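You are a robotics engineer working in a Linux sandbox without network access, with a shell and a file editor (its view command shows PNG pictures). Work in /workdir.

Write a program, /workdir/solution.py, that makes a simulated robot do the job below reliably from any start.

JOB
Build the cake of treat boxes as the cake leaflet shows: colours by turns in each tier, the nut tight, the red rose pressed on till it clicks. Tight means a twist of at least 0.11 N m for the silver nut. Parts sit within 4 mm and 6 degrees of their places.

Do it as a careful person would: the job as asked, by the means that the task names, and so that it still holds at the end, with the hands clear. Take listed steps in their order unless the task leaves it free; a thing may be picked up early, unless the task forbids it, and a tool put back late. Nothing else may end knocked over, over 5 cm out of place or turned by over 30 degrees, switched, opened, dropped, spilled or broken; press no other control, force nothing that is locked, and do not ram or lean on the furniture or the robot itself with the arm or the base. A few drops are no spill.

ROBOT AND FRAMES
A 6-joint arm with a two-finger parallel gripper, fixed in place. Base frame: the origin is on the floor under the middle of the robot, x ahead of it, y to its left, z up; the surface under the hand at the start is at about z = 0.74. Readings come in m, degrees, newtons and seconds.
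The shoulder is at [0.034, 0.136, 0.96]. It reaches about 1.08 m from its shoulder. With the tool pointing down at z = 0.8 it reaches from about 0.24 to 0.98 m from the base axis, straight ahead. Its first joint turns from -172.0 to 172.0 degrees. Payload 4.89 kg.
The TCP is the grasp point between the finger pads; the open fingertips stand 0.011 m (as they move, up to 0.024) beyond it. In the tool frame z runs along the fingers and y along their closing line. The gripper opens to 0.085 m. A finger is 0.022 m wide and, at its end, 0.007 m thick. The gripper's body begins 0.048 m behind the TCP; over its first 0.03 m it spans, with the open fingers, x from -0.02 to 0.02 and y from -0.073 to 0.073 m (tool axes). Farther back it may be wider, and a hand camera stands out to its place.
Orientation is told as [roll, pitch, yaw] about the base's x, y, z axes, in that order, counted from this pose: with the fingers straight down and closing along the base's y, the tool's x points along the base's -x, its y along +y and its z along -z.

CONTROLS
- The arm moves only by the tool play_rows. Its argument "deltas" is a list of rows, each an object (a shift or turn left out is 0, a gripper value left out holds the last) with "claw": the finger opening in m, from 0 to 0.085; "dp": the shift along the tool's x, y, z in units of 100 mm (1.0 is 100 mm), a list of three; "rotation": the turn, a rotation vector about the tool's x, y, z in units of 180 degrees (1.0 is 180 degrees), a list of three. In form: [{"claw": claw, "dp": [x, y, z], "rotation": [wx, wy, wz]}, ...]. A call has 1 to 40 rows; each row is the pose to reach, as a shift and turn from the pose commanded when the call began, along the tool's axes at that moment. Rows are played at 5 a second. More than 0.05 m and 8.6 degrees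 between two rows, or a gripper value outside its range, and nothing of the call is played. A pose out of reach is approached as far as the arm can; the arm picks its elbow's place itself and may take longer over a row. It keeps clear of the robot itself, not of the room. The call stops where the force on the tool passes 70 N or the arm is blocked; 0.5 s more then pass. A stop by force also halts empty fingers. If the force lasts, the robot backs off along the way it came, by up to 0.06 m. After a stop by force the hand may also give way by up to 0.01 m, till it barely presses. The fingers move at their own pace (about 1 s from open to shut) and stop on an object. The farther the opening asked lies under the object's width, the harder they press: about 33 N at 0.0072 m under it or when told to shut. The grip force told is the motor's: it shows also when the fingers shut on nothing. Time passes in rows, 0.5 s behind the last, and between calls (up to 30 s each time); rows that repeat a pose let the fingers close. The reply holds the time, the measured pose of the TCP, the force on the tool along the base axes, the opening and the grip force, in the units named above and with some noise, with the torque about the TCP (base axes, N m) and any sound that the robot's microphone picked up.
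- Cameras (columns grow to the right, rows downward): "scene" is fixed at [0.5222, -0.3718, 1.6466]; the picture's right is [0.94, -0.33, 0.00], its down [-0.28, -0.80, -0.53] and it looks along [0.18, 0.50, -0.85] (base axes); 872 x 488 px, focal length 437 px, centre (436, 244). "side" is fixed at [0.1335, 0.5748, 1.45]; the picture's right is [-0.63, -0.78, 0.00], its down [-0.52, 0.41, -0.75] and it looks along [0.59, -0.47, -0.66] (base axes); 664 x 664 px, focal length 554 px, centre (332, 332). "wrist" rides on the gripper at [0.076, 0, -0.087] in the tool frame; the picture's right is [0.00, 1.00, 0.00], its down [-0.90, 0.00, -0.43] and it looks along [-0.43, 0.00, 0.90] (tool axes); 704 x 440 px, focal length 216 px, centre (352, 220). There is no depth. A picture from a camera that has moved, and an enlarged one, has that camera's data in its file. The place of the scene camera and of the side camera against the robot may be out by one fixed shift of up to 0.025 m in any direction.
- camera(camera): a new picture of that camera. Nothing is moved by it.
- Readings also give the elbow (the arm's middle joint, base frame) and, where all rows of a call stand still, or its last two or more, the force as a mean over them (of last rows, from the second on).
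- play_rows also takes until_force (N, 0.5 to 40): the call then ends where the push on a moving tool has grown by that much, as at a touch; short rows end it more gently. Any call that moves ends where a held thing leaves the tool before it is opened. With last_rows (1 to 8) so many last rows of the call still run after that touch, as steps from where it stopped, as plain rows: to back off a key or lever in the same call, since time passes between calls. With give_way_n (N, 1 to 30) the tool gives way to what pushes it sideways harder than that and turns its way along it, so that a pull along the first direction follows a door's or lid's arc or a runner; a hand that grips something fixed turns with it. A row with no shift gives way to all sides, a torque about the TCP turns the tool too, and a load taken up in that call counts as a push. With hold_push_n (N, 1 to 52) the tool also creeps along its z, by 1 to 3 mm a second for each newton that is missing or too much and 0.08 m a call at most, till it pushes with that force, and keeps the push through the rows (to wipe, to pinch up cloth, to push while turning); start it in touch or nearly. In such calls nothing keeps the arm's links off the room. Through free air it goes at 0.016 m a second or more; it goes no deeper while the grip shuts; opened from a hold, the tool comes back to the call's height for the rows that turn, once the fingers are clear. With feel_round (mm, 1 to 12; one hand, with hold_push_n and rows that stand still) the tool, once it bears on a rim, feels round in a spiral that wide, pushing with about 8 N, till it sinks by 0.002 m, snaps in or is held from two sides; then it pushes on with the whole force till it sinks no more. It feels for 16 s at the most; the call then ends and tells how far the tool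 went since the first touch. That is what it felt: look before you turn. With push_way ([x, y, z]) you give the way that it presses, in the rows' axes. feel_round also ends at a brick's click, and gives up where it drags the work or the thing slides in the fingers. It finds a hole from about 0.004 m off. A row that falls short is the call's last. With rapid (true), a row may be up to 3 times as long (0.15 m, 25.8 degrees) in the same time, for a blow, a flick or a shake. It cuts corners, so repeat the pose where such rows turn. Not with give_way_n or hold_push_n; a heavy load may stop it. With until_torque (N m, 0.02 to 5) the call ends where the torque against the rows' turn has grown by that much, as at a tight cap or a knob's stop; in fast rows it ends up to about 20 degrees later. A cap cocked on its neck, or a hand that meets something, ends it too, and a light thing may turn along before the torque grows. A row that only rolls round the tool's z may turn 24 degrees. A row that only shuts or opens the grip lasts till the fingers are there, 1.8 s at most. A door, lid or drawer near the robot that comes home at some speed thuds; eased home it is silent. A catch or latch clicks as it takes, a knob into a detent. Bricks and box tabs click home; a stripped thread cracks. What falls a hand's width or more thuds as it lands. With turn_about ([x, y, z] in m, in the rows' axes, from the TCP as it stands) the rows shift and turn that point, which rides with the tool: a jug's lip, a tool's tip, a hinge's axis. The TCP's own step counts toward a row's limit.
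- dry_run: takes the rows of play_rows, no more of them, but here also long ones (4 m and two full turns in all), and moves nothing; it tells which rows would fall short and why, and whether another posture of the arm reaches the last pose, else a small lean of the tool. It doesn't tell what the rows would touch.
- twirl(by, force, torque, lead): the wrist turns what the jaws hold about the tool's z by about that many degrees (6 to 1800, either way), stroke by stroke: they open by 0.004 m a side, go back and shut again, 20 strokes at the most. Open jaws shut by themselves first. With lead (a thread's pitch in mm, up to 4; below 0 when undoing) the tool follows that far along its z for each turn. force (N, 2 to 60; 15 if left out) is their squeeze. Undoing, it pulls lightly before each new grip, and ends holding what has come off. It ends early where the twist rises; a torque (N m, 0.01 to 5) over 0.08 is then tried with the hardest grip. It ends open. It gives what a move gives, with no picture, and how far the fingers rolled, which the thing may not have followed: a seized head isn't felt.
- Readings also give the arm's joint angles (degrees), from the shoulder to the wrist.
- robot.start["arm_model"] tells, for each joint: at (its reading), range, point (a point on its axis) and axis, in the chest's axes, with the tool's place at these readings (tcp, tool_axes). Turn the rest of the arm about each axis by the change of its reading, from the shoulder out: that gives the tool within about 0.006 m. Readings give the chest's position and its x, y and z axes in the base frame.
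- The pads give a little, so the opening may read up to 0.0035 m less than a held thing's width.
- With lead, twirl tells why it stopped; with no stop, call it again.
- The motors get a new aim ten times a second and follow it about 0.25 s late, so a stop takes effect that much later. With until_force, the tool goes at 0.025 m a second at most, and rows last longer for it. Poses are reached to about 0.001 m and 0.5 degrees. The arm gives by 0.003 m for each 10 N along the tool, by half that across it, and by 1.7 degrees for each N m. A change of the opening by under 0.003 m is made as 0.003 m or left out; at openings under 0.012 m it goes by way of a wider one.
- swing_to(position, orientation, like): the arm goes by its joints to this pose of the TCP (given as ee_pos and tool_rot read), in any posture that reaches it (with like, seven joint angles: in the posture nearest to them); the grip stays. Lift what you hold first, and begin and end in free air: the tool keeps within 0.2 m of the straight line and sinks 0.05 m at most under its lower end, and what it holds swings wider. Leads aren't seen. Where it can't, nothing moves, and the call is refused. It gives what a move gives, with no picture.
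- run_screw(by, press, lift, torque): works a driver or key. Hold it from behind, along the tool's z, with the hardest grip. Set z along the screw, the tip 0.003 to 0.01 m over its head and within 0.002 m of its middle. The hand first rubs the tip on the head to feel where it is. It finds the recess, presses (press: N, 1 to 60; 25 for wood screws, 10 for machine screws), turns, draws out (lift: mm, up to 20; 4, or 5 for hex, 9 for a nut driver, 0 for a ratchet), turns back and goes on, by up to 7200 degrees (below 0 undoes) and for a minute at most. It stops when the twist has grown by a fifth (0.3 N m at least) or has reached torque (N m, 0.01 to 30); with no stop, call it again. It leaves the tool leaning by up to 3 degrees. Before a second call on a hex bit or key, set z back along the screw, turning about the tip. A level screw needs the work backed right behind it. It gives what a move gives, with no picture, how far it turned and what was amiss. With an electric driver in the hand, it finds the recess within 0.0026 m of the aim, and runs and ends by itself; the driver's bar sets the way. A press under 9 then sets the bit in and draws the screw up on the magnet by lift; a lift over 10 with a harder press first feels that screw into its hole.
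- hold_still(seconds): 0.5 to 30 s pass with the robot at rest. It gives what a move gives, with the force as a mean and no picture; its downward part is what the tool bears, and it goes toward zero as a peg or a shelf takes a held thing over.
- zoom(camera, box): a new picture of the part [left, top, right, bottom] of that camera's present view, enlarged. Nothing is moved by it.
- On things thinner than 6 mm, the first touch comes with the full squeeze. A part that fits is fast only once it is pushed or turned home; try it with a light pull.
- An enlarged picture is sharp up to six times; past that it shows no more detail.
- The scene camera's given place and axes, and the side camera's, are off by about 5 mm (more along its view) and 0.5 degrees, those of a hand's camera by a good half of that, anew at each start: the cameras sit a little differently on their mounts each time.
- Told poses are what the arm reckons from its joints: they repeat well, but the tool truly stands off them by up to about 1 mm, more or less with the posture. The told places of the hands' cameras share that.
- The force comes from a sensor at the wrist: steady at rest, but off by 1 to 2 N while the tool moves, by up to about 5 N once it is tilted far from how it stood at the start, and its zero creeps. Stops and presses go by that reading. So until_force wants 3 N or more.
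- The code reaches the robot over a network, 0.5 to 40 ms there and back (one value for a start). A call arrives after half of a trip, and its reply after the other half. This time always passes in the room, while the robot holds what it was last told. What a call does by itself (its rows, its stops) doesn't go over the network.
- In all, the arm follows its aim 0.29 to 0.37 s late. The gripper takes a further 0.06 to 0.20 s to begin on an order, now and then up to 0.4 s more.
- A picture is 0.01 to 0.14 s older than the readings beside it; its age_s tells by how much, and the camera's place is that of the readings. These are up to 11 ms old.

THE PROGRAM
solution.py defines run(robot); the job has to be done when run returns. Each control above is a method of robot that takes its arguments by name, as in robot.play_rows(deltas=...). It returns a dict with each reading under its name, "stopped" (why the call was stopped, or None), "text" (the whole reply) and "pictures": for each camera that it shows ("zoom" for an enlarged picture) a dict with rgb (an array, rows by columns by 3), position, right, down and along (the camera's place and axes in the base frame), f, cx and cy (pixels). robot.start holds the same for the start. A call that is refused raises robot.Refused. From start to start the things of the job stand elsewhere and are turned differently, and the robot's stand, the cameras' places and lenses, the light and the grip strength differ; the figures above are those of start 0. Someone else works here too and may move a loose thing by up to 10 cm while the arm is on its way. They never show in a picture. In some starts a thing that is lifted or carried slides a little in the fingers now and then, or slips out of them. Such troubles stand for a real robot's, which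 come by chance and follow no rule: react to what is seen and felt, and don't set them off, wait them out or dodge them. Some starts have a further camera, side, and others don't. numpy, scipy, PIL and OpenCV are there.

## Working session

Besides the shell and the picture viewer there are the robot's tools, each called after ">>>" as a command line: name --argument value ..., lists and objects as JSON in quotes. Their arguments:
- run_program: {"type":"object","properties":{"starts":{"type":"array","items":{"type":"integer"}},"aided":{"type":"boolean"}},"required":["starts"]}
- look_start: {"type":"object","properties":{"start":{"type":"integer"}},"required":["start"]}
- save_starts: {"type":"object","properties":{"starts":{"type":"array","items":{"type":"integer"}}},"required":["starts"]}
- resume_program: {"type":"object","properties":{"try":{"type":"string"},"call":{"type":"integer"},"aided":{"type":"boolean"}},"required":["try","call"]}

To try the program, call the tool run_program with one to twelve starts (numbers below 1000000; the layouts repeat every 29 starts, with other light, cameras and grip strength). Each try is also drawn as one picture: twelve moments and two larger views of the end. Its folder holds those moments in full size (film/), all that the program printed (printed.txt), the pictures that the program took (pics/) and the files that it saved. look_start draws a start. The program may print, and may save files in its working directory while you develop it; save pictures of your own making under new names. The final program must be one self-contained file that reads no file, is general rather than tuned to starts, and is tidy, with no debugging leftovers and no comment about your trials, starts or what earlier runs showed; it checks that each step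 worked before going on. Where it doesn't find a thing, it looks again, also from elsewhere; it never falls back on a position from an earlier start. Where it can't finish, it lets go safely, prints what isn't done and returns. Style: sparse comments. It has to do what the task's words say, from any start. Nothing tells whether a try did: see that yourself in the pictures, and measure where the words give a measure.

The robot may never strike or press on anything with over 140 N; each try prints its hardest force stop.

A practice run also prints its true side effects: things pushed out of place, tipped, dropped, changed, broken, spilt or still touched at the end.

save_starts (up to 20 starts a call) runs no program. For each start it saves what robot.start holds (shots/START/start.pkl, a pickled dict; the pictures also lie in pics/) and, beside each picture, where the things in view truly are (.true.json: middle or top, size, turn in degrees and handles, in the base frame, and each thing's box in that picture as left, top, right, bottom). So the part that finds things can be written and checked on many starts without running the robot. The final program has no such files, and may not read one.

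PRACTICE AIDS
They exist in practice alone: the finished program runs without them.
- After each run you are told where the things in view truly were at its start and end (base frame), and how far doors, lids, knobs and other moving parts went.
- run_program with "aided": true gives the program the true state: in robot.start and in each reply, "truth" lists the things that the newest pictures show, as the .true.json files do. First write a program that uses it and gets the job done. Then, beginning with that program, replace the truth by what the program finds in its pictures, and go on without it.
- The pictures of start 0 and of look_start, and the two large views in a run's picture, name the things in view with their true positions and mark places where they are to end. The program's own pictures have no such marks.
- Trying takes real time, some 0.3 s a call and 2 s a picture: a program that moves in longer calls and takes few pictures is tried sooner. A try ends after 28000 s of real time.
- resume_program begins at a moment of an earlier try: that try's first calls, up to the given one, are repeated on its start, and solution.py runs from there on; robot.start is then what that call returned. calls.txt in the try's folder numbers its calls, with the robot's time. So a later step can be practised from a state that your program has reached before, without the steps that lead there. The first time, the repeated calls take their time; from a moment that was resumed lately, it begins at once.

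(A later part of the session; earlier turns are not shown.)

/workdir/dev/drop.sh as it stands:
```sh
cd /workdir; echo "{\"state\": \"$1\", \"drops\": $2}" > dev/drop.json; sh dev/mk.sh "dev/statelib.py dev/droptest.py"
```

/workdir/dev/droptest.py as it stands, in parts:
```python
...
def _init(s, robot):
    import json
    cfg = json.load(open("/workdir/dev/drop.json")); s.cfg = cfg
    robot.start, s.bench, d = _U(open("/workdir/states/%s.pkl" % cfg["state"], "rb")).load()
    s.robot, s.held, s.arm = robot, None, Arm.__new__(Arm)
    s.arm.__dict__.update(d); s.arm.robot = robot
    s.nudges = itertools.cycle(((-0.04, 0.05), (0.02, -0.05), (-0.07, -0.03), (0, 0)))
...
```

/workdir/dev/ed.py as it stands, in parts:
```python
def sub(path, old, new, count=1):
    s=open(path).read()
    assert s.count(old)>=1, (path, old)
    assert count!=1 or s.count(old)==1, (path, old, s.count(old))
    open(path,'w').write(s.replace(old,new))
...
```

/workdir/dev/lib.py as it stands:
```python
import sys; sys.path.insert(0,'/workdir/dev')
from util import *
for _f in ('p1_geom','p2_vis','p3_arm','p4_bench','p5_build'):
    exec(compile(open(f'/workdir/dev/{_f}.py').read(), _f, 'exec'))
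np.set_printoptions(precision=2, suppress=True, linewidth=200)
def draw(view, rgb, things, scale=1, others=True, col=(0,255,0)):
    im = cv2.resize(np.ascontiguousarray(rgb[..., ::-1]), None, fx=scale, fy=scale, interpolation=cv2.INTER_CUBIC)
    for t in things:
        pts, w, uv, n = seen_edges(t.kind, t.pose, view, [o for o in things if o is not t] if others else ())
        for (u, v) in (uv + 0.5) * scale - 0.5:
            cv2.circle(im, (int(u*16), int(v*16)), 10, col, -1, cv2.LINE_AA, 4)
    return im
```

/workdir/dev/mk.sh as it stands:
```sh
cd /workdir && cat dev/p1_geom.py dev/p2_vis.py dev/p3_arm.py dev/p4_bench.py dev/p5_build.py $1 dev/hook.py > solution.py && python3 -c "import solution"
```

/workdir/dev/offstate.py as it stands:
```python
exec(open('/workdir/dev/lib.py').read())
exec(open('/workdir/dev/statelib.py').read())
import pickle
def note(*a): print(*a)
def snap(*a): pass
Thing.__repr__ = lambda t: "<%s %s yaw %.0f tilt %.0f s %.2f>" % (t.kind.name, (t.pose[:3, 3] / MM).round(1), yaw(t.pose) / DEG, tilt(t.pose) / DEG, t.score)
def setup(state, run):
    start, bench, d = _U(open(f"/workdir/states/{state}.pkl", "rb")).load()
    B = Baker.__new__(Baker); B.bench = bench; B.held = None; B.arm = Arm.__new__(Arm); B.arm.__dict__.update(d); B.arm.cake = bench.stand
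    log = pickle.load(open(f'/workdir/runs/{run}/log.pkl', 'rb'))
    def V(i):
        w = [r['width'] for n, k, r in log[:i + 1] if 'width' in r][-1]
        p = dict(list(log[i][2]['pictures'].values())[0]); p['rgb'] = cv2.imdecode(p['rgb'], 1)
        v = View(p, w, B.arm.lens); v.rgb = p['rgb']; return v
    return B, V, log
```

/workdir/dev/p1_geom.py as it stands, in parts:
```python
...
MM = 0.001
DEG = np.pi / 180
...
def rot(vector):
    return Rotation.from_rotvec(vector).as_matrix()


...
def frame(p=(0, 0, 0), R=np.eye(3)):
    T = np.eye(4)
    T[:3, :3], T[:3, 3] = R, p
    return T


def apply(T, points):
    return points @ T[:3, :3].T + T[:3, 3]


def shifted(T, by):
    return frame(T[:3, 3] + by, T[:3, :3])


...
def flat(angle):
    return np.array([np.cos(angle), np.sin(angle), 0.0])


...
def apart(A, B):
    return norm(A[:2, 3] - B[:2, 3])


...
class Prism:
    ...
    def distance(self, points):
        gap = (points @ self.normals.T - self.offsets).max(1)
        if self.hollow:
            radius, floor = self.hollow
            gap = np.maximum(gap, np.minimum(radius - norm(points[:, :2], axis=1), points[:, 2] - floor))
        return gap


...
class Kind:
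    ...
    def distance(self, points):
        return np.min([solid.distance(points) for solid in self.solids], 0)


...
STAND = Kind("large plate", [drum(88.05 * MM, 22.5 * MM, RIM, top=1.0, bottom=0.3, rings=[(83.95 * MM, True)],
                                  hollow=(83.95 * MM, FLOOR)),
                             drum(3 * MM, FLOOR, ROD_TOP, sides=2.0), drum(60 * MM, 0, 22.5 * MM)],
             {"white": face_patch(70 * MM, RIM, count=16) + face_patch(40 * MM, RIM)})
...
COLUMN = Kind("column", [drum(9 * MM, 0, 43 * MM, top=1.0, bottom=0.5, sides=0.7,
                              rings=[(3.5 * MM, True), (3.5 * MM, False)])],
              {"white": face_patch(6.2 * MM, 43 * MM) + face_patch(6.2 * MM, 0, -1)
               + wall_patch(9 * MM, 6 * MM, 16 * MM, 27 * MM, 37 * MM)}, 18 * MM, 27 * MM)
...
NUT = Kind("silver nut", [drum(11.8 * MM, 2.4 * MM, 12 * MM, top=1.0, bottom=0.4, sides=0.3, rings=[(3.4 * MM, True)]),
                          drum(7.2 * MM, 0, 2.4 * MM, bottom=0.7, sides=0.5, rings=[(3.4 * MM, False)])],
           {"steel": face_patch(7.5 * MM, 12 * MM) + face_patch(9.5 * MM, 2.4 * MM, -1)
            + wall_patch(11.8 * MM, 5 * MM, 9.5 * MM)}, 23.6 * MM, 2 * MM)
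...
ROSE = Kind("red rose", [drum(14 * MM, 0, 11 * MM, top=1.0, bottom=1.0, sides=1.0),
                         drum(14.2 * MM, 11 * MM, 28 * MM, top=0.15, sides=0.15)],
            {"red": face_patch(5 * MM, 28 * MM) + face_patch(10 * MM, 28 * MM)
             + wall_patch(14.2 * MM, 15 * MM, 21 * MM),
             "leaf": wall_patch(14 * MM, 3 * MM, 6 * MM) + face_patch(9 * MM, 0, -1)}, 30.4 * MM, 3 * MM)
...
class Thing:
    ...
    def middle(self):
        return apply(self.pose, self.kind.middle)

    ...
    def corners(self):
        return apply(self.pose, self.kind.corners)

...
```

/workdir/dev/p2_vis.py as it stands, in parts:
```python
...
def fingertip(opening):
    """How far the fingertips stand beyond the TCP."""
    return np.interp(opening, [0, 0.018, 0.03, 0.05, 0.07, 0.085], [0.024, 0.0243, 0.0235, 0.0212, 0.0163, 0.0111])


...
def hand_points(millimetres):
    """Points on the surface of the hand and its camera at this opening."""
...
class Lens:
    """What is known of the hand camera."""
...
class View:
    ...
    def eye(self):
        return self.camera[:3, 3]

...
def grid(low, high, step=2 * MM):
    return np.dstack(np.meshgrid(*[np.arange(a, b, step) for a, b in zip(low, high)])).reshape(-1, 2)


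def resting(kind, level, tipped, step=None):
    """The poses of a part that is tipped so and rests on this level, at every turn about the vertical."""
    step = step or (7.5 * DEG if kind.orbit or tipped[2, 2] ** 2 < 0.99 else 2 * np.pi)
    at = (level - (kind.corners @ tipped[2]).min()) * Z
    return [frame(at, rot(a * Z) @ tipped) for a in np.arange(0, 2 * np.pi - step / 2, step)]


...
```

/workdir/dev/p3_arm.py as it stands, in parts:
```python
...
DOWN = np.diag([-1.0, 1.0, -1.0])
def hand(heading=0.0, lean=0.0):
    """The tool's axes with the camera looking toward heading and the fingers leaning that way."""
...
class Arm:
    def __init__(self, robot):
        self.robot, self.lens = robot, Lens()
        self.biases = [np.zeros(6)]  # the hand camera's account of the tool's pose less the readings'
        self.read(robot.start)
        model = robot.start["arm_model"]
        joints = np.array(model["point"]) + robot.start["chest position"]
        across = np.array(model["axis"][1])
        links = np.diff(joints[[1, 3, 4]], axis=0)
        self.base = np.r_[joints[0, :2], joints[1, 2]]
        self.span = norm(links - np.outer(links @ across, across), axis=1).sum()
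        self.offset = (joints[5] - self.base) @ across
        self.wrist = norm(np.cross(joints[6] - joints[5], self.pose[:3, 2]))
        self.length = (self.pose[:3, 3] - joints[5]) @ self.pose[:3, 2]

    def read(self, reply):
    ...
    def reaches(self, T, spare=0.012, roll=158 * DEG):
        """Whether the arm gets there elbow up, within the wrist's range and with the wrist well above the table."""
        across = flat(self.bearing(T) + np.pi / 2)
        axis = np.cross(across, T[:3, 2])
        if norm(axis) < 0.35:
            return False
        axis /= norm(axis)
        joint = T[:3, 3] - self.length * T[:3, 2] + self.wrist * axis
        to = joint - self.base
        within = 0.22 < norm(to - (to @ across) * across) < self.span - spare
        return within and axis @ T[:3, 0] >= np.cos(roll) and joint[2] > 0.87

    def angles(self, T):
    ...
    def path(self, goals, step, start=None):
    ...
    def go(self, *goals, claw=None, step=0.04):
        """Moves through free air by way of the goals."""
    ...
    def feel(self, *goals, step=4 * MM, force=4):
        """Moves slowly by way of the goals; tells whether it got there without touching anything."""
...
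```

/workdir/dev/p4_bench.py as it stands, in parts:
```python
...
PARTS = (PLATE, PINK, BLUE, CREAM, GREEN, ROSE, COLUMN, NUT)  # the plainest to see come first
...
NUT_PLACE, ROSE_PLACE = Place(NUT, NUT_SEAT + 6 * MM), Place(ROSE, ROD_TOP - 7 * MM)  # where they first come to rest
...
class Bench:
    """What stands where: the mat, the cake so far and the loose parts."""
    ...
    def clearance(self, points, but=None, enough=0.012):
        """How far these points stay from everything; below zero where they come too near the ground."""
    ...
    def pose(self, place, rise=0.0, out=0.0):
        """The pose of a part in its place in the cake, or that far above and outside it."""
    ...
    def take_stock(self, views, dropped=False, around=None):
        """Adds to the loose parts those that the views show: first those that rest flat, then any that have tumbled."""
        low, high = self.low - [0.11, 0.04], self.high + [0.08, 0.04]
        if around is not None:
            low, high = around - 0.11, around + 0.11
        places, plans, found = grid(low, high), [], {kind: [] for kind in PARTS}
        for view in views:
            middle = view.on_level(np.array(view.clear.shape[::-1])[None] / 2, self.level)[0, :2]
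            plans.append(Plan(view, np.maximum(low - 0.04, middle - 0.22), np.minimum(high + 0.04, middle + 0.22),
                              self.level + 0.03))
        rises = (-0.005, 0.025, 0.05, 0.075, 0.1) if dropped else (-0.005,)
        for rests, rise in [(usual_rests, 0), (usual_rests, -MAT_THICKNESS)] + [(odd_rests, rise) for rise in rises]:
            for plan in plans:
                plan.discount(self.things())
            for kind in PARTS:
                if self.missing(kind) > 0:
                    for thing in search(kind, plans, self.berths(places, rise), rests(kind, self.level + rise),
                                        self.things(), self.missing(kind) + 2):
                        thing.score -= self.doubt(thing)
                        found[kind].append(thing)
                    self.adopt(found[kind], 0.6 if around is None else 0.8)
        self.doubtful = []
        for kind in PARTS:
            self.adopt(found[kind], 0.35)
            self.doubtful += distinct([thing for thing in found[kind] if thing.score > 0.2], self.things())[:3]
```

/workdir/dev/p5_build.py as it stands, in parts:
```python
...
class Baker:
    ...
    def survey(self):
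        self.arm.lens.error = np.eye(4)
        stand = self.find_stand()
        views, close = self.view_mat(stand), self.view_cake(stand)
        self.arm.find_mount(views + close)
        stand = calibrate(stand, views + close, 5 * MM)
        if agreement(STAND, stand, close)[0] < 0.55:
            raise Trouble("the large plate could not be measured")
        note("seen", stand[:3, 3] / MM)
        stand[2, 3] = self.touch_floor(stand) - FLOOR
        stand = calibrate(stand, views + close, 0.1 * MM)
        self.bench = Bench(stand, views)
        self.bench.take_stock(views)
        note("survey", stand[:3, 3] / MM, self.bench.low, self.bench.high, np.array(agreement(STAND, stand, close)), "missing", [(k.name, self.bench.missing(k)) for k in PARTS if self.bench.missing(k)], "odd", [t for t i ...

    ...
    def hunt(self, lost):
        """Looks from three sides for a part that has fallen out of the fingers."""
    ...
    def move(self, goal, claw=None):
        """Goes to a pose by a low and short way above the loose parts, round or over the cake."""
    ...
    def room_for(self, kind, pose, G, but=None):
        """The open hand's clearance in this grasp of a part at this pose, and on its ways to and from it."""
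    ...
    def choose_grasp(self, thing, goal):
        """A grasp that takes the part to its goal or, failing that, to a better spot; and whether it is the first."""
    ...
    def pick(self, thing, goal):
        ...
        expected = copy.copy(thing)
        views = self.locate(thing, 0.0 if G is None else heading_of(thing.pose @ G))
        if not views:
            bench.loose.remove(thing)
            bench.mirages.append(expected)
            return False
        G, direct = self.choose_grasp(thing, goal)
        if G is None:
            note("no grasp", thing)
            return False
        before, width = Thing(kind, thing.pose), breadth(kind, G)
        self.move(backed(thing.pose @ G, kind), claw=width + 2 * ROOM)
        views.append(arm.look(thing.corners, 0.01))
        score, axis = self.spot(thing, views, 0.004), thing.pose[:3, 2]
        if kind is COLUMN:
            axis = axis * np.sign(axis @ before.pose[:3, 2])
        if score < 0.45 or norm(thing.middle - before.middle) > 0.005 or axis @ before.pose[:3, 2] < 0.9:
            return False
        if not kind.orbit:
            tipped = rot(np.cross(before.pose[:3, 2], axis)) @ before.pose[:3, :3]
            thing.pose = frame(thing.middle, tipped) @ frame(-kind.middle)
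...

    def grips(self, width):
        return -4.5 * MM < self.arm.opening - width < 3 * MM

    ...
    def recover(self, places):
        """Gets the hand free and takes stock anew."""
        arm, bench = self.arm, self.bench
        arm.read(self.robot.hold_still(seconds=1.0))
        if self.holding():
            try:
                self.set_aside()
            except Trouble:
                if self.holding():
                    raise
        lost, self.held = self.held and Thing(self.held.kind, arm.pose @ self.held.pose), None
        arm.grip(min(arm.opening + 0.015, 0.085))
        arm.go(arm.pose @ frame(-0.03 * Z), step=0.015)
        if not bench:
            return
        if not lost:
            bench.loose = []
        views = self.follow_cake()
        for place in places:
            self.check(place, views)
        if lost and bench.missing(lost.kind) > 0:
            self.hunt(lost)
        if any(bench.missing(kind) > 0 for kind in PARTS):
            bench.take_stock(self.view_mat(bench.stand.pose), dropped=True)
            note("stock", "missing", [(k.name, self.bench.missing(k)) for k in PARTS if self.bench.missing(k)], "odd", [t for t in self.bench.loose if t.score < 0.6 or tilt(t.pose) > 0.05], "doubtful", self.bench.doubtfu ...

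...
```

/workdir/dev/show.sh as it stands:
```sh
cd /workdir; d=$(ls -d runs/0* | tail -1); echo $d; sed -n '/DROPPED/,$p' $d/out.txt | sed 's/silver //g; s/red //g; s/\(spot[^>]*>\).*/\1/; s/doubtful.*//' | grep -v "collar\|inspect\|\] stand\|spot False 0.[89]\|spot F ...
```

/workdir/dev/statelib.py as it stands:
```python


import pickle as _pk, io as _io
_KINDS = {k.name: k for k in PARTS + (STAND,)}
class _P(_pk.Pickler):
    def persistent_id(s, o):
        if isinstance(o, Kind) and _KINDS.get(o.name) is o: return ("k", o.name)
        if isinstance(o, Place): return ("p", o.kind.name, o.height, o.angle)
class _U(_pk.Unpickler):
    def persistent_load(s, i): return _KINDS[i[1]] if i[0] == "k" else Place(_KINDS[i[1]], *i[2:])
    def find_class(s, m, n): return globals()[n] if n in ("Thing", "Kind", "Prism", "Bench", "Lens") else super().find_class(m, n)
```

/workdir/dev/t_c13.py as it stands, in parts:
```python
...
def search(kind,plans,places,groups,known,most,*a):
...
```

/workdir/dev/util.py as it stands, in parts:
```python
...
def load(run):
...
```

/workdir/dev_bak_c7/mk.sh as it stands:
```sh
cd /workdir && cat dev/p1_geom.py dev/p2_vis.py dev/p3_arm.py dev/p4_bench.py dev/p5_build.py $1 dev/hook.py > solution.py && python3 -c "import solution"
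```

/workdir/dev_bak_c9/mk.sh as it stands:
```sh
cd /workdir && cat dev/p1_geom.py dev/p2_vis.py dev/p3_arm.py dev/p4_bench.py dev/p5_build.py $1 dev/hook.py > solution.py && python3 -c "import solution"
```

```bash
cd /workdir && export OMP_NUM_THREADS=1 OPENBLAS_NUM_THREADS=1; mkdir -p dev_bak_c11 && cp dev/p[1-5]_*.py dev_bak_c11/ && cat dev/ed.py && python3 - <<'E'
exec(open('dev/ed.py').read())
sub(p3,'''        self.robot, self.lens = robot, Lens()
        self.biases''','''        self.robot, self.lens = robot, Lens()
        self.cake = None  # the large plate, once it is found
        self.biases''')
sub(p3,'''within the wrist's range and with the wrist well above the table."""''','''within the wrist's range and with its links clear of table and cake."""''')
sub(p3,'''        to = joint - self.base
        within = 0.22 < norm(to - (to @ across) * across) < self.span - spare
        return within and axis @ T[:3, 0] >= np.cos(roll) and joint[2] > 0.87
''','''        end = joint - self.offset * across  # of the forearm
        links = np.array([joint, (joint + end) / 2, end, 0.85 * end + 0.15 * self.base + 0.03 * Z])
        clear = joint[2] > 0.87 and (not self.cake or norm(links - self.cake.middle, axis=1).min() > 0.162)
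        return clear and 0.22 < norm(end - self.base) < self.span - spare and axis @ T[:3, 0] >= np.cos(roll)
''')
sub(p5,'''        self.bench = Bench(stand, views)
''','''        self.bench = Bench(stand, views)
        self.arm.cake = self.bench.stand
''')
sub(p4,'''        places, plans, found = grid(low, high), [], {kind: [] for kind in PARTS}
''','''        places, plans = grid(low, high), []
        found = {kind: [thing for thing in self.doubtful if thing.kind is kind] for kind in PARTS}
''')
sub(p4,'''(-0.005, 0.025, 0.05, 0.075, 0.1) if dropped''','''(-0.005, 0.025, 0.04, 0.053, 0.066, 0.08, 0.1) if dropped''')
sub(p5,'''        if not lost:
            bench.loose = []
''','''        bench.loose, bench.doubtful = bench.loose if lost else [], []
''')
E
sed -i 's/s.arm.robot = robot$/s.arm.robot = robot; s.arm.cake = s.bench.stand/' dev/droptest.py
cat > /tmp/a.py <<'E'
exec(open('/workdir/dev/offstate.py').read())
import time
B,V,log=setup('053_start55_nut','054_start55'); b=B.bench; arm=B.arm
def told(r): return frame(r["ee_pos"], Rotation.from_euler("xyz", r["tool_rot"], degrees=True).as_matrix() @ DOWN)
print([arm.reaches(told(log[i][2]),0.002,np.pi) for i in (84,108)])
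b.loose=[t for t in b.loose if t.kind is not NUT]
vs=[V(i) for i in (22,25,27)]
t=time.time(); b.take_stock(vs,dropped=True,around=np.array([0.626,0.055])); print(b.loose,b.doubtful,time.time()-t)
n=b.loose[-1]; print(B.choose_grasp(n,b.pose(NUT_PLACE)))
b.loose=[t for t in b.loose if t.kind is not NUT]; b.doubtful=[]
vs=[V(i) for i in (29,31,33,35,37,39)]
t=time.time(); b.take_stock(vs,dropped=True); print(b.loose,b.doubtful,time.time()-t)
# poses of earlier runs that the new limit would refuse
import glob,re
for d in sorted(glob.glob('/workdir/runs/0[45]*')):
    try: lg=pickle.load(open(d+'/log.pkl','rb')); txt=open(d+'/out.txt').read()
    except Exception: continue
    m=re.search(r'survey \[([^\]]*)\]',txt)
    if not m: continue
    cake=Thing(STAND,frame(np.array([float(v) for v in m.group(1).split()])/1000)); bad=[]
    for i,(n,k,r) in enumerate(lg):
        if r.get('ee_pos'):
            arm.cake=None; a=arm.reaches(told(r),0.002,np.pi); arm.cake=cake
            if a and not arm.reaches(told(r),0.002,np.pi): bad.append(i)
    if bad: print(d,bad)
E
python3 /tmp/a.py
```

```text
def sub(path, old, new, count=1):
    s=open(path).read()
    assert s.count(old)>=1, (path, old)
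    assert count!=1 or s.count(old)==1, (path, old, s.count(old))
    open(path,'w').write(s.replace(old,new))
p1,p2,p3,p4,p5=[f'/workdir/dev/{n}.py' for n in ('p1_geom','p2_vis','p3_arm','p4_bench','p5_build')]
[np.False_, np.False_]
[<red rose [518.2 -10.8 749.4] yaw -0 tilt 0 s 0.77>, <silver nut [628.3  57.9 814.4] yaw 1 tilt 1 s 0.80>] [<column [ 408.2 -350.   763.9] yaw 1 tilt 100 s 0.63>, <column [ 806.5 -119.2  758.3] yaw -79 tilt 90 s 0.51>, <column [920.6 257.  748.4] yaw -97 tilt 71 s 0.44>, <silver nut [645.8 470.  758. ] yaw -85 tilt 88 s 0.48>, <silver nut [664.4 465.9 773.3] yaw -110 tilt 103 s 0.32>, <silver nut [628.2  65.2 831.5] yaw -166 tilt 15 s 0.27>] 37.22341847419739
(None, False)
[<red rose [518.2 -10.8 749.4] yaw -0 tilt 0 s 0.77>, <silver nut [628.3  57.7 814.7] yaw 0 tilt 0 s 0.75>] [<silver nut [496.7 478.4 755.4] yaw 1 tilt 82 s 0.40>, <silver nut [913.7 296.6 762.8] yaw -100 tilt 85 s 0.39>, <silver nut [ 436.6 -343.1  751.8] yaw 1 tilt 93 s 0.39>] 59.664390087127686
```

```bash
cd /workdir && python3 - <<'E'
import glob,re,collections,os
runs=0; ev=[]
for d in sorted(glob.glob('runs/0*')):
    if not os.path.exists(d+'/out.txt'): 
        continue
    t=open(d+'/out.txt').read()
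    if 'DROPPED' in t or 'RESULT' in t or 'survey' not in t or int(d[5:8])<17: continue
    runs+=1
    m=re.search(r'survey \[([^\]]*)\]',t); 
    if not m: continue
    st=[float(v) for v in m.group(1).split()]
    for h in re.finditer(r'\] hunt (\d) \[<([a-z ]+) \[([^\]]*)\]',t):
        p=[float(v) for v in h.group(3).split()]
        ev.append((d[5:],h.group(1),h.group(2),round(((p[0]-st[0])**2+(p[1]-st[1])**2)**.5),round(p[2]-st[2])))
print(runs,len(ev))
for e in ev: print(*e,end=' | ')
E
grep -l "Trying again" runs/0[34]*/out.txt | wc -l; cat runs/0[34]*/out.txt runs/046*/printed.txt | grep "Trying again" | sort | uniq -c | sort -rn | head -30 | cut -c1-140
```

```text
90 41
017_start39 0 large pink box 213 0 | 017_start42 0 small plate 293 0 | 019_start45 0 column 165 0 | 019_start45 0 large pink box 356 0 | 019_start45 0 silver nut 162 -2 | 019_start46 0 column 340 0 | 019_start46 0 large blue box 357 0 | 019_start46 0 small cream box 225 0 | 019_start46 0 small green box 343 3 | 019_start47 0 column 214 0 | 019_start47 0 small plate 295 0 | 019_start47 0 small green box 181 0 | 019_start47 0 small cream box 421 10 | 019_start48 0 column 183 0 | 019_start48 0 large blue box 339 0 | 019_start48 0 small green box 132 0 | 019_start48 0 red rose 201 0 | 019_start58 0 small cream box 230 0 | 019_start58 0 small green box 338 0 | 019_start58 0 silver nut 121 0 | 019_start58 0 red rose 171 0 | 019_start59 0 large pink box 174 0 | 019_start59 0 large blue box 220 0 | 019_start59 0 small cream box 263 0 | 019_start59 0 red rose 167 0 | 019_start60 0 column 187 0 | 019_start60 0 large pink box 343 0 | 019_start60 0 small plate 280 0 | 019_start60 0 small cream box 261 0 | 019_start61 0 column 193 0 | 019_start61 0 large pink box 176 0 | 019_start61 0 small cream box 374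 0 | 019_start61 0 red rose 195 0 | 020_start62 0 silver nut 136 0 | 020_start63 1 column 160 -1 | 022_start69 0 large blue box 247 0 | 022_start71 0 large blue box 349 0 | 045_start137 0 small plate 99 43 | 045_start89 0 large blue box 255 0 | 047_start54 0 large blue box 340 0 | 047_start79 0 silver nut 90 1 | 9
     13 Trying again: the large pink box does not sit in its place.
     13 Trying again: no silver nut could be found and picked up.
      2 Trying again: the large blue box does not come along.
      2 Trying again: the arm was stopped: stopped in row 11: the held thing left the tool; the commanded pose is now the measured one.
      1 Trying again: the large blue box does not sit in its place.
      1 Trying again: the fingers met something at the column.
      1 Trying again: the arm was stopped: stopped in row 5: the held thing left the tool; the commanded pose is now the measured one.
      1 Trying again: the arm was stopped: stopped in row 4: the held thing left the tool; the commanded pose is now the measured one.
      1 Trying again: the arm was stopped: stopped in row 23: the force on the tool passed its limit at 70 N (the readings are from after th
      1 Trying again: the arm was stopped: stopped in row 14: the held thing left the tool; the commanded pose is now the measured one.
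      1 Trying again: the arm was stopped: stopped in row 12: the held thing left the tool; the commanded pose is now the measured one.
```

```bash
cd /workdir && export OMP_NUM_THREADS=1 OPENBLAS_NUM_THREADS=1; python3 - <<'E'
exec(open('dev/ed.py').read())
sub(p5,'''            note("no grasp", thing)
            return False
''','''            note("no grasp", thing)
            if thing.score > 0.7 and apart(thing.pose, bench.stand.pose) < 0.1 + kind.radius:
                self.drag(thing)
            return False
''')
sub(p5,'''    def grips(self, width):
''','''    def drag(self, thing):
        """Draws a part that is too near the cake to be gripped away from it, with the fingertips lightly on its top."""
        arm, bench = self.arm, self.bench
        off = (thing.middle - bench.stand.pose[:3, 3]) * [1, 1, 0]
        away = off * ((0.11 + thing.kind.radius) / norm(off) - 1)
        top = np.r_[thing.middle[:2], thing.corners[:, 2].max() + fingertip(0)]

        def room(T):
            poses = [shifted(T, share * away - 2 * MM * Z) for share in (0, 0.5, 1)]
            return min(bench.clearance(apply(tool, hand_points(0)), thing) * arm.reaches(tool) for tool in poses)

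        T = max((frame(top, hand(heading * DEG)) for heading in range(-180, 180, 15)), key=room)
        note("drag", room(T) / MM, away / MM)
        if room(T) < MM:
            return
        self.move(shifted(T, 0.02 * Z), claw=0.0)
        arm.go(shifted(T, 4 * MM * Z), step=0.01)
        if not arm.feel(shifted(T, (thing.middle[2] + fingertip(0) - top[2]) * Z), step=0.7 * MM, force=3):
            note("touched", (arm.pose - T)[:3, 3] / MM, arm.force)
            arm.feel(shifted(arm.pose, away), step=2 * MM, force=8)
            note("dragged", (arm.pose - T)[:3, 3] / MM, arm.force)
        arm.go(shifted(arm.pose, 0.03 * Z), step=0.015)
        bench.loose.remove(thing)
        self.hunt(Thing(thing.kind, shifted(thing.pose, away)))

    def grips(self, width):
''')
E
grep -n "def apart" -A3 dev/p1_geom.py; sh dev/drop.sh 053_start55_nut "[[75,200,130,0]]"
```

```text
71:def apart(A, B):
72-    return norm(A[:2, 3] - B[:2, 3])
73-
74-
```

>>> resume_program --try "053_start55" --call 318

```text
start 55: the program ran to its end; ended at 701 s after 48 calls; force stops 0; side effects: none; picture: runs/055_start55/film.png
truly, at the start (base frame, m): cake column middle [0.54, 0.179, 0.771], turned -101.0 degrees; small cake plate middle [0.806, -0.108, 0.775], turned -86.0 degrees; large blue wedge box middle [0.778, 0.243, 0.777], turned -173.0 degrees; large pink wedge box middle [0.674, 0.241, 0.777], turned 171.0 degrees; large blue wedge box middle [0.57, 0.243, 0.777], turned -177.0 degrees; large pink wedge box middle [0.778, 0.334, 0.777], turned 176.0 degrees; large blue wedge box middle [0.674, 0.336, 0.777], turned -170.0 degrees; large pink wedge box middle [0.513, 0.396, 0.777], turned 8.0 degrees; large blue wedge box middle [0.778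, 0.425, 0.777], turned 171.0 degrees; large pink wedge box middle [0.674, 0.427, 0.777], turned -177.0 degrees; small green wedge box middle [0.678, -0.056, 0.772], turned 49.0 degrees; small cream wedge box middle [0.632, -0.182, 0.772], turned -116.0 degrees; small green wedge box middle [0.66, -0.283, 0.772], turned -52.0 degrees; small cream wedge box middle [0.534, -0.084, 0.772], turned 127.0 degrees; small green wedge box middle [0.555, -0.172, 0.772], turned -170.0 degrees; small cream wedge box middle [0.555, -0.26, 0.772], turned -173.0 degrees
truly, at the end (base frame, m): small cake plate middle [0.697, 0.08, 0.844], turned -69.0 degrees; large blue wedge box middle [0.698, 0.126, 0.803], turned 90.0 degrees; large pink wedge box middle [0.73, 0.112, 0.803], turned 45.0 degrees; large blue wedge box middle [0.651, 0.08, 0.803], turned 179.0 degrees; large pink wedge box middle [0.664, 0.113, 0.803], turned 135.0 degrees; large blue wedge box middle [0.696, 0.034, 0.803], turned -91.0 degrees; large pink wedge box middle [0.664, 0.047, 0.803], turned -135.0 degrees; large blue wedge box middle [0.742, 0.079, 0.803], turned 0.0 degrees; large pink wedge box middle [0.729, 0.047, 0.803], turned -45.0 degrees; small green wedge box middle [0.723, 0.095, 0.844], turned 30.0 degrees; small cream wedge box middle [0.67, 0.065, 0.844], turned -150.0 degrees; small green wedge box middle [0.696, 0.05, 0.844], turned -91.0 degrees; small cream wedge box middle [0.697, 0.11, 0.844], turned 90.0 degrees; small green wedge box middle [0.671, 0.095, 0.844], turned 150.0 degrees; small cream wedge box middle [0.723, 0.064, 0.844], turned -30.0 degrees; silver nut middle [0.697, 0.08, 0.881], turned -128.0 degrees
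```

```bash
cd /workdir && sh dev/show.sh 170 70
```

```text
runs/055_start55
[12 622s] DROPPED 75 200 130 0
Trying again: dropped.
[19 637s] check 0 <nut [695.5  80.3 874.8] yaw 1 tilt 0 s 0.20> misfit 1.2
[27 658s] hunt 0 [<nut [561.9  29.5 749.4] yaw 1 tilt 0 s 0.90>] []
[33 672s] gripped True 0.0238 [-0.6  0.   0.9] lean 0
[42 687s] rests at 124.28028412969316 [-3.7 -1.9  1.1]
[48 701s] check 0 <nut [696.1  81.4 873.3] yaw 1 tilt 0 s 0.82> misfit 0.9
[48 701s] RESULT True
[48 701s] end, cpu 7
```

```bash
cd /workdir && sh dev/drop.sh 053_start55_nut "[[73,200,88,0]]"
```

```text
(no output)
```

>>> resume_program --try "053_start55" --call 318

```text
start 55: the program ran to its end; ended at 1146 s after 164 calls; force stops 0; side effects: none; picture: runs/056_start55/film.png
truly, at the start (base frame, m): cake column middle [0.54, 0.179, 0.771], turned -101.0 degrees; small cake plate middle [0.806, -0.108, 0.775], turned -86.0 degrees; large blue wedge box middle [0.778, 0.243, 0.777], turned -173.0 degrees; large pink wedge box middle [0.674, 0.241, 0.777], turned 171.0 degrees; large blue wedge box middle [0.57, 0.243, 0.777], turned -177.0 degrees; large pink wedge box middle [0.778, 0.334, 0.777], turned 176.0 degrees; large blue wedge box middle [0.674, 0.336, 0.777], turned -170.0 degrees; large pink wedge box middle [0.513, 0.396, 0.777], turned 8.0 degrees; large blue wedge box middle [0.778, 0.425, 0.777], turned 171.0 degrees; large pink wedge box middle [0.674, 0.427, 0.777], turned -177.0 degrees; small green wedge box middle [0.678, -0.056, 0.772], turned 49.0 degrees; small cream wedge box middle [0.632, -0.182, 0.772], turned -116.0 degrees; small green wedge box middle [0.66, -0.283, 0.772], turned -52.0 degrees; small cream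 wedge box middle [0.534, -0.084, 0.772], turned 127.0 degrees; small green wedge box middle [0.555, -0.172, 0.772], turned -170.0 degrees; small cream wedge box middle [0.555, -0.26, 0.772], turned -173.0 degrees
truly, at the end (base frame, m): small cake plate middle [0.697, 0.08, 0.844], turned -69.0 degrees; large blue wedge box middle [0.698, 0.126, 0.803], turned 90.0 degrees; large pink wedge box middle [0.73, 0.112, 0.803], turned 45.0 degrees; large blue wedge box middle [0.651, 0.081, 0.803], turned 179.0 degrees; large pink wedge box middle [0.664, 0.113, 0.803], turned 134.0 degrees; large blue wedge box middle [0.696, 0.034, 0.803], turned -91.0 degrees; large pink wedge box middle [0.663, 0.047, 0.803], turned -135.0 degrees; large blue wedge box middle [0.742, 0.079, 0.803], turned 0.0 degrees; large pink wedge box middle [0.729, 0.047, 0.803], turned -45.0 degrees; small green wedge box middle [0.723, 0.095, 0.844], turned 30.0 degrees; small cream wedge box middle [0.67, 0.065, 0.844], turned -150.0 degrees; small green wedge box middle [0.696, 0.05, 0.844], turned -91.0 degrees; small cream wedge box middle [0.697, 0.11, 0.844], turned 90.0 degrees; small green wedge box middle [0.671, 0.095, 0.844], turned 150.0 degrees; small cream wedge box middle [0.723, 0.064, 0.844], turned -30.0 degrees; silver nut middle [0.697, 0.08, 0.881], turned -36.0 degrees
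```

```bash
cd /workdir && sh dev/show.sh 170 70
```

```text
runs/056_start55
[12 621s] DROPPED 73 200 88 0
Trying again: dropped.
[19 636s] check 0 <nut [695.8  81.  874.4] yaw -1 tilt 0 s 0.21> misfit 0.5
[27 656s] hunt 0 [<nut [626.7  57.7 814.9] yaw -0 tilt 0 s 0.77>] [<nut [730.5   7.5 753.5] yaw 52 tilt 60 s 0.28>, <nut [625.6  65.9 832.7] yaw 1 tilt 15 s 0.28>, <nut [
[33 705s] STOPPED play_rows stopped in row 1: the held thing left the tool; the commanded pose is now the measuone [0.6074, 0.0519, 0.8439] 0.0135
[33 705s] gripped False 0.0135 [-2.5  0.9  1.8] lean 56
Trying again: the nut is not between the fingers.
[40 722s] check 0 <nut [695.7  81.6 874.4] yaw -1 tilt 0 s 0.18> misfit 0.2
[52 741s] stock missing [] odd [] 
[54 775s] no grasp <nut [631.8  59.4 814.7] yaw -71 tilt 0 s 0.97>
[54 775s] drag 0.8369303095536392 [-52.41 -18.07   0.  ]
[56 786s] no grasp <nut [631.6  59.8 814.7] yaw -70 tilt 0 s 0.97>
[56 786s] drag 0.9121943804360766 [-52.47 -17.73   0.  ]
[58 796s] no grasp <nut [631.7  59.3 814.7] yaw -70 tilt 0 s 0.96>
[58 796s] drag 0.9512374915149474 [-52.29 -18.05   0.  ]
[61 808s] spot False 0.06 [<nut [ 437.4 -313.2  757.5] yaw -0 tilt 96 s 0.06>
[63 810s] spot False 0.60 [<nut [ 438.4 -431.8  763. ] yaw 90 tilt 107 s 0.60>
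[65 813s] spot False 0.02 [<nut [ 438.4 -431.8  763. ] yaw 92 tilt 107 s 0.02>
[68 821s] spot False 0.12 [<nut [778.3  41.6 760.3] yaw 145 tilt 75 s 0.12>
[70 824s] spot False 0.25 [<nut [779.4  40.  760.4] yaw 159 tilt 77 s 0.25>
[72 827s] spot False 0.19 [<nut [778.4  39.2 760.8] yaw 147 tilt 80 s 0.19>
[74 832s] spot True 0.07 [<nut [785.7  41.3 751.4] yaw 86 tilt 98 s 0.07>
[77 843s] spot False 0.03 [<nut [ 450.3 -343.3  752.8] yaw 172 tilt 86 s 0.03>
[79 845s] spot False 0.57 [<nut [ 437.6 -437.9  754.5] yaw -89 tilt 67 s 0.57>
[81 848s] spot False 0.02 [<nut [ 437.2 -437.8  754.5] yaw -87 tilt 67 s 0.02>
Trying again: no nut could be found and picked up.
[88 865s] check 0 <nut [696.2  81.7 874.4] yaw -0 tilt 0 s 0.19> misfit 0.3
[100 885s] stock missing [] odd [] 
[102 919s] no grasp <nut [631.6  59.5 815.1] yaw -171 tilt 0 s 0.98>
[102 919s] drag 1.037364879096482 [-52.27 -17.88   0.  ]
[105 934s] touched [-0.26  0.26  0.5 ] [-0.2 -0.1  1.1]
[106 940s] dragged [-51.96 -18.44  -0.4 ] [0.1 0.2 0.9]
[114 959s] hunt 0 [<nut [626.2  57.3 814.9] yaw -0 tilt 0 s 0.77>] [<nut [915.3 216.  752.7] yaw -6 tilt 9 s 0.37>, <nut [914.7 259.4 761.2] yaw -97 tilt 90 s 0.35>, <nut
[116 996s] no grasp <nut [627.   57.6 814.9] yaw -94 tilt 0 s 0.97>
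[116 996s] drag 5.979211016117529 [-47.51 -16.44   0.  ]
[120 1013s] touched [0.   0.43 0.44] [ 0.  -0.3  1. ]
[121 1019s] dragged [-47.   -16.37  -0.06] [-0.3 -0.3  0.5]
[129 1039s] hunt 0 [<nut [622.7  56.7 815.1] yaw -0 tilt 0 s 0.80>] [<nut [915.3 216.  752.7] yaw -6 tilt 9 s 0.37>, <nut [914.7 259.4 761.2] yaw -97 tilt 90 s 0.35>, <nu
[135 1089s] gripped False 0.0231 [-1.9  0.6  0.5] lean 45
[137 1091s] set aside <nut [596.9  -5.5 749.5] yaw 0 tilt 0 s 1.00>
[149 1117s] gripped True 0.0238 [-0.3  0.1  0.4] lean 1
[158 1132s] rests at 123.38416284613417 [-1.   0.2  0.6]
[164 1146s] check 0 <nut [696.   81.6 873.1] yaw 1 tilt 0 s 0.87> misfit 1.0
[164 1146s] RESULT True
[164 1146s] end, cpu 362
```

```bash
cd /workdir && python3 - <<'E'
exec(open('dev/ed.py').read())
sub(p5,'''        if room(T) < MM:
''','''        if room(T) <= 0:
''')
sub(p5,'''            arm.feel(shifted(arm.pose, away), step=2 * MM, force=8)
''','''            pressed = shifted(arm.pose, -1.5 * MM * Z)
            arm.feel(pressed, pressed, shifted(pressed, away), step=2 * MM, force=12)
''')
E
sh dev/drop.sh 053_start55_nut "[[70,200,88,0]]"
```

```text
(no output)
```

>>> resume_program --try "053_start55" --call 318

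```text
start 55: the program ran to its end; ended at 1149 s after 180 calls; force stops 0; side effects: none; picture: runs/057_start55/film.png
truly, at the start (base frame, m): cake column middle [0.54, 0.179, 0.771], turned -101.0 degrees; small cake plate middle [0.806, -0.108, 0.775], turned -86.0 degrees; large blue wedge box middle [0.778, 0.243, 0.777], turned -173.0 degrees; large pink wedge box middle [0.674, 0.241, 0.777], turned 171.0 degrees; large blue wedge box middle [0.57, 0.243, 0.777], turned -177.0 degrees; large pink wedge box middle [0.778, 0.334, 0.777], turned 176.0 degrees; large blue wedge box middle [0.674, 0.336, 0.777], turned -170.0 degrees; large pink wedge box middle [0.513, 0.396, 0.777], turned 8.0 degrees; large blue wedge box middle [0.778, 0.425, 0.777], turned 171.0 degrees; large pink wedge box middle [0.674, 0.427, 0.777], turned -177.0 degrees; small green wedge box middle [0.678, -0.056, 0.772], turned 49.0 degrees; small cream wedge box middle [0.632, -0.182, 0.772], turned -116.0 degrees; small green wedge box middle [0.66, -0.283, 0.772], turned -52.0 degrees; small cream wedge box middle [0.534, -0.084, 0.772], turned 127.0 degrees; small green wedge box middle [0.555, -0.172, 0.772], turned -170.0 degrees; small cream wedge box middle [0.555, -0.26, 0.772], turned -173.0 degrees
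truly, at the end (base frame, m): small cake plate middle [0.697, 0.08, 0.844], turned -69.0 degrees; large blue wedge box middle [0.698, 0.126, 0.803], turned 90.0 degrees; large pink wedge box middle [0.73, 0.112, 0.803], turned 45.0 degrees; large blue wedge box middle [0.65, 0.081, 0.803], turned 180.0 degrees; large pink wedge box middle [0.664, 0.113, 0.803], turned 135.0 degrees; large blue wedge box middle [0.696, 0.034, 0.803], turned -91.0 degrees; large pink wedge box middle [0.664, 0.047, 0.803], turned -135.0 degrees; large blue wedge box middle [0.742, 0.079, 0.803], turned 0.0 degrees; large pink wedge box middle [0.729, 0.047, 0.803], turned -45.0 degrees; small green wedge box middle [0.723, 0.095, 0.844], turned 30.0 degrees; small cream wedge box middle [0.67, 0.065, 0.844], turned -150.0 degrees; small green wedge box middle [0.696, 0.05, 0.844], turned -91.0 degrees; small cream wedge box middle [0.697, 0.11, 0.844], turned 90.0 degrees; small green wedge box middle [0.671, 0.095, 0.844], turned 150.0 degrees; small cream wedge box middle [0.723, 0.064, 0.844], turned -30.0 degrees; silver nut middle [0.613, 0.041, 0.763], turned -85.0 degrees
```

```bash
cd /workdir && sh dev/show.sh 170 70
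```

```text
runs/057_start55
[12 622s] DROPPED 70 200 88 0
Trying again: dropped.
[19 637s] check 0 <nut [696.2  82.  874.4] yaw 1 tilt 0 s 0.18> misfit 0.6
[27 658s] hunt 0 [<nut [630.1  57.3 815.1] yaw 0 tilt 0 s 0.81>] [<nut [628.5  38.9 759.6] yaw -57 tilt 69 s 0.30>]
[29 691s] no grasp <nut [629.6  57.2 815.1] yaw -80 tilt 0 s 0.98>
[29 691s] drag 3.4976619952068813 [-49.43 -18.08   0.  ]
[32 702s] touched [0.71 0.15 0.68] [-0.3  0.3  1.2]
[33 708s] dragged [-49.39 -17.85  -1.02] [-0.3  0.1  0.7]
[41 728s] hunt 0 [<nut [617.9  41.3 763.3] yaw 165 tilt 102 s 0.70>] [<nut [629.6  34.8 761.9] yaw -124 tilt 79 s 0.32>, <nut [601.3  58.  795.8] yaw 109 tilt 59 s 0.24>,
[45 767s] spot True 0.83 [<nut [618.1  42.  760. ] yaw 167 tilt 102 s 0.83>
[45 767s] no grasp <nut [618.1  42.  763.5] yaw 168 tilt 102 s 0.83>
[45 767s] drag -0.0 [-28.43 -13.03   0.  ]
[49 781s] spot True 0.83 [<nut [618.2  42.1 759.9] yaw -101 tilt 102 s 0.83>
[49 781s] no grasp <nut [618.2  42.1 763.5] yaw 168 tilt 102 s 0.83>
[49 781s] drag -0.0 [-28.56 -13.08   0.  ]
[51 790s] spot False 0.29 [<nut [620.7  23.6 761.3] yaw 56 tilt 90 s 0.29>
[53 796s] spot True 0.25 [<nut [621.9  22.7 764.6] yaw 60 tilt 101 s 0.29>
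[55 801s] spot False 0.30 [<nut [622.   23.1 764.6] yaw 58 tilt 101 s 0.30>
[57 803s] spot False 0.35 [<nut [618.5  26.2 760.2] yaw 50 tilt 80 s 0.35>
[59 808s] spot True 0.26 [<nut [617.9  26.  760.2] yaw 48 tilt 80 s 0.26>
[61 816s] spot False 0.44 [<nut [606.2  64.8 762. ] yaw 1 tilt 95 s 0.44>
[63 821s] spot True 0.46 [<nut [606.2  65.  762. ] yaw 0 tilt 95 s 0.53>
[65 826s] spot False 0.43 [<nut [620.5  24.6 761.3] yaw 55 tilt 90 s 0.43>
[67 828s] spot False 0.29 [<nut [618.   25.5 761.2] yaw 45 tilt 90 s 0.29>
[69 833s] spot True 0.28 [<nut [617.6  25.2 761. ] yaw 44 tilt 82 s 0.28>
[71 841s] spot False 0.30 [<nut [636.2  99.9 826.2] yaw -12 tilt 75 s 0.30>
[73 846s] spot True 0.31 [<nut [636.3 100.5 826.2] yaw -12 tilt 75 s 0.31>
[75 851s] spot False 0.30 [<nut [635.8  98.3 829.5] yaw -13 tilt 83 s 0.30>
[77 854s] spot False 0.32 [<nut [635.5  97.6 826.4] yaw -10 tilt 75 s 0.32>
[79 858s] spot True 0.35 [<nut [635.1  96.2 826.5] yaw -9 tilt 75 s 0.35>
Trying again: no nut could be found and picked up.
[86 872s] check 0 <nut [696.4  82.3 874.5] yaw 0 tilt 0 s 0.19> misfit 0.9
[98 892s] stock missing [] odd [<nut [617.9  41.5 761.9] yaw -102 tilt 101 s 0.59>] 
[102 931s] spot True 0.87 [<nut [618.   42.  760.8] yaw 77 tilt 102 s 0.87>
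[102 931s] no grasp <nut [618.   42.  763.4] yaw 168 tilt 102 s 0.87>
[102 931s] drag -0.0 [-28.38 -12.99   0.  ]
[106 945s] spot True 0.86 [<nut [618.2  42.  760.8] yaw 79 tilt 101 s 0.86>
[106 945s] no grasp <nut [618.2  42.  763.4] yaw 168 tilt 101 s 0.86>
[106 945s] drag -0.0 [-28.5  -13.08   0.  ]
[109 959s] spot False 0.07 [<nut [ 438.1 -314.6  757.4] yaw 0 tilt 95 s 0.07>
[111 962s] spot False 0.66 [<nut [ 438.2 -422.9  757.8] yaw -88 tilt 71 s 0.66>
[113 965s] spot False 0.02 [<nut [ 437.7 -423.1  757.8] yaw -86 tilt 71 s 0.02>
[116 978s] spot False 0.65 [<nut [917.7 278.  761.3] yaw 95 tilt 90 s 0.65>
[118 983s] spot True 0.48 [<nut [912.  263.8 761.2] yaw -83 tilt 90 s 0.52>
[120 988s] spot False 0.48 [<nut [926.3 266.7 761.2] yaw -76 tilt 90 s 0.48>
[122 991s] spot False 0.66 [<nut [920.4 240.3 761.3] yaw -114 tilt 90 s 0.66>
[124 996s] spot True 0.60 [<nut [913.9 238.4 760.2] yaw 110 tilt 75 s 0.66>
[124 996s] no grasp <nut [913.9 238.4 760.2] yaw 20 tilt 75 s 0.60>
[126 1002s] spot False 0.70 [<nut [913.9 237.7 760.2] yaw 20 tilt 75 s 0.70>
[128 1006s] spot True 0.57 [<nut [913.3 231.3 756.1] yaw 120 tilt 45 s 0.63>
[128 1006s] no grasp <nut [922.1 236.3 766.5] yaw -150 tilt 135 s 0.57>
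Trying again: no nut could be found and picked up.
[136 1027s] check 0 <nut [696.3  80.8 875. ] yaw 2 tilt 0 s 0.20> misfit 0.9
[148 1046s] stock missing [] odd [<nut [618.7  41.2 763.1] yaw 164 tilt 106 s 0.60>] 
[152 1068s] spot True 0.86 [<nut [618.2  41.8 760.8] yaw 82 tilt 102 s 0.86>
[152 1068s] no grasp <nut [618.2  41.8 763.4] yaw 168 tilt 102 s 0.86>
[152 1068s] drag -0.0 [-28.43 -13.11   0.  ]
[156 1082s] spot True 0.89 [<nut [617.8  41.2 763.2] yaw 169 tilt 102 s 0.92>
[156 1082s] no grasp <nut [617.8  41.2 763.4] yaw 169 tilt 102 s 0.89>
[156 1082s] drag -0.0 [-27.84 -13.     0.  ]
[158 1093s] spot False 0.66 [<nut [925.5 232.3 761.3] yaw 82 tilt 90 s 0.66>
[160 1098s] spot True 0.00 []
[162 1104s] spot False 0.62 [<nut [924.7 232.1 760.6] yaw 75 tilt 80 s 0.62>
[164 1107s] spot False 0.68 [<nut [924.4 231.9 760.6] yaw 74 tilt 80 s 0.68>
[166 1112s] spot True 0.64 [<nut [913.7 238.  760.2] yaw 105 tilt 75 s 0.64>
[166 1112s] no grasp <nut [913.7 238.  760.2] yaw 15 tilt 75 s 0.64>
[168 1117s] spot False 0.70 [<nut [914.1 238.9 760.1] yaw 17 tilt 69 s 0.70>
[170 1122s] spot True 0.60 [<nut [914.  238.8 760.2] yaw 19 tilt 69 s 0.64>
[170 1122s] no grasp <nut [914.  238.8 760.2] yaw 19 tilt 69 s 0.60>
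[172 1131s] spot False 0.42 [<nut [ 501.  -338.3  761.3] yaw -92 tilt 90 s 0.42>
```

```bash
cd /workdir && export OMP_NUM_THREADS=1 OPENBLAS_NUM_THREADS=1; cat > dev/t_rim.py <<'E'
exec(open('/workdir/dev/offstate.py').read())
import time
B,V,log=setup('053_start55_nut','054_start55'); b=B.bench; arm=B.arm
b.loose=[]
rng=np.random.default_rng(1); c=b.stand.pose[:3,3]
kind={'nut':NUT,'rose':ROSE,'column':COLUMN}[sys.argv[1]]; goal=b.pose(NUT_PLACE)
cases=[]
if kind is NUT: cases.append(('real',Thing(NUT,frame([0.618,0.042,0.7634],rot(168*DEG*Z)@rot(102*DEG*Y)))))
for name,R in (('up',np.eye(3)),('down',rot(np.pi*X)),('side',rot(90*DEG*Y)),('side',rot(90*DEG*Y))):
    for a in range(0,360,60):
        pose=resting(kind,b.level,rot(rng.uniform(0,6.3)*Z)@R,2*np.pi)[0]; pose=shifted(pose,-apply(pose,kind.middle)*[1,1,0]+c*[1,1,0])
        for r in np.arange(0.088,0.13,0.001):
            t=Thing(kind,shifted(pose,r*flat((a+20)*DEG)))
            if b.stand.distance(apply(t.pose,kind.surface)).min()>0: break
        cases.append(('%s a%d r%.0f rel%.0f'%(name,a+20,r/MM,np.arccos(np.clip(t.pose[:3,2]@flat((a+20)*DEG),-1,1))/DEG),t))
if kind is NUT:
    ax=np.array([0.613,0.041,0])-np.array([0.618,0.042,0]); print(cases[0][1].middle)
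n=0
for name,t in cases:
    b.loose=[t]; t0=time.time(); G,d=B.choose_grasp(t,goal); n+=G is not None
    print(name, None if G is None else 'lean %.0f room %.1f'%(np.arccos(-(t.pose@G)[2,2])/DEG,B.room_for(kind,t.pose,G,t)/MM), '%.0fs'%(time.time()-t0),end=' | ')
print('\n',n,len(cases))
E
python3 dev/t_rim.py nut; python3 dev/t_rim.py rose
```

```text
[0.61 0.04 0.76]
real None 1s | up a20 r88 rel90 None 4s | up a80 r88 rel90 None 4s | up a140 r88 rel90 None 6s | up a200 r88 rel90 None 5s | up a260 r88 rel90 None 4s | up a320 r88 rel90 None 4s | down a20 r88 rel90 None 1s | down a80 r88 rel90 None 1s | down a140 r88 rel90 None 1s | down a200 r88 rel90 None 1s | down a260 r88 rel90 None 1s | down a320 r88 rel90 None 1s | side a20 r93 rel99 None 1s | side a80 r96 rel155 lean 30 room 0.9 1s | side a140 r94 rel31 None 1s | side a200 r94 rel36 None 1s | side a260 r96 rel148 None 1s | side a320 r95 rel174 lean 33 room 3.6 1s | side a20 r94 rel53 None 1s | side a80 r93 rel15 lean 55 room 1.9 0s | side a140 r95 rel131 None 1s | side a200 r93 rel99 None 1s | side a260 r93 rel85 None 1s | side a320 r94 rel34 None 1s | 
 3 25
up a20 r103 rel90 lean 25 room 5.9 3s | up a80 r103 rel90 lean 0 room 3.1 0s | up a140 r103 rel90 lean 0 room 2.8 0s | up a200 r103 rel90 lean 0 room 3.2 0s | up a260 r103 rel90 lean 0 room 2.6 0s | up a320 r103 rel90 lean 0 room 2.8 0s | down a20 r103 rel90 None 0s | down a80 r103 rel90 lean 60 room 11.8 0s | down a140 r103 rel90 lean 60 room 3.1 2s | down a200 r103 rel90 lean 45 room 10.4 1s | down a260 r103 rel90 lean 60 room 10.2 0s | down a320 r103 rel90 lean 60 room 0.8 0s | side a20 r101 rel99 lean 30 room 2.7 1s | side a80 r106 rel155 lean 30 room 1.8 1s | side a140 r106 rel31 lean 45 room 1.1 1s | side a200 r106 rel36 None 1s | side a260 r106 rel148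 lean 45 room 0.9 1s | side a320 r103 rel174 lean 33 room 3.9 0s | side a20 r106 rel53 None 1s | side a80 r105 rel15 lean 55 room 2.6 1s | side a140 r106 rel131 None 1s | side a200 r101 rel99 lean 30 room 2.7 2s | side a260 r100 rel85 lean 30 room 2.7 1s | side a320 r106 rel34 None 1s | 
 19 24
```

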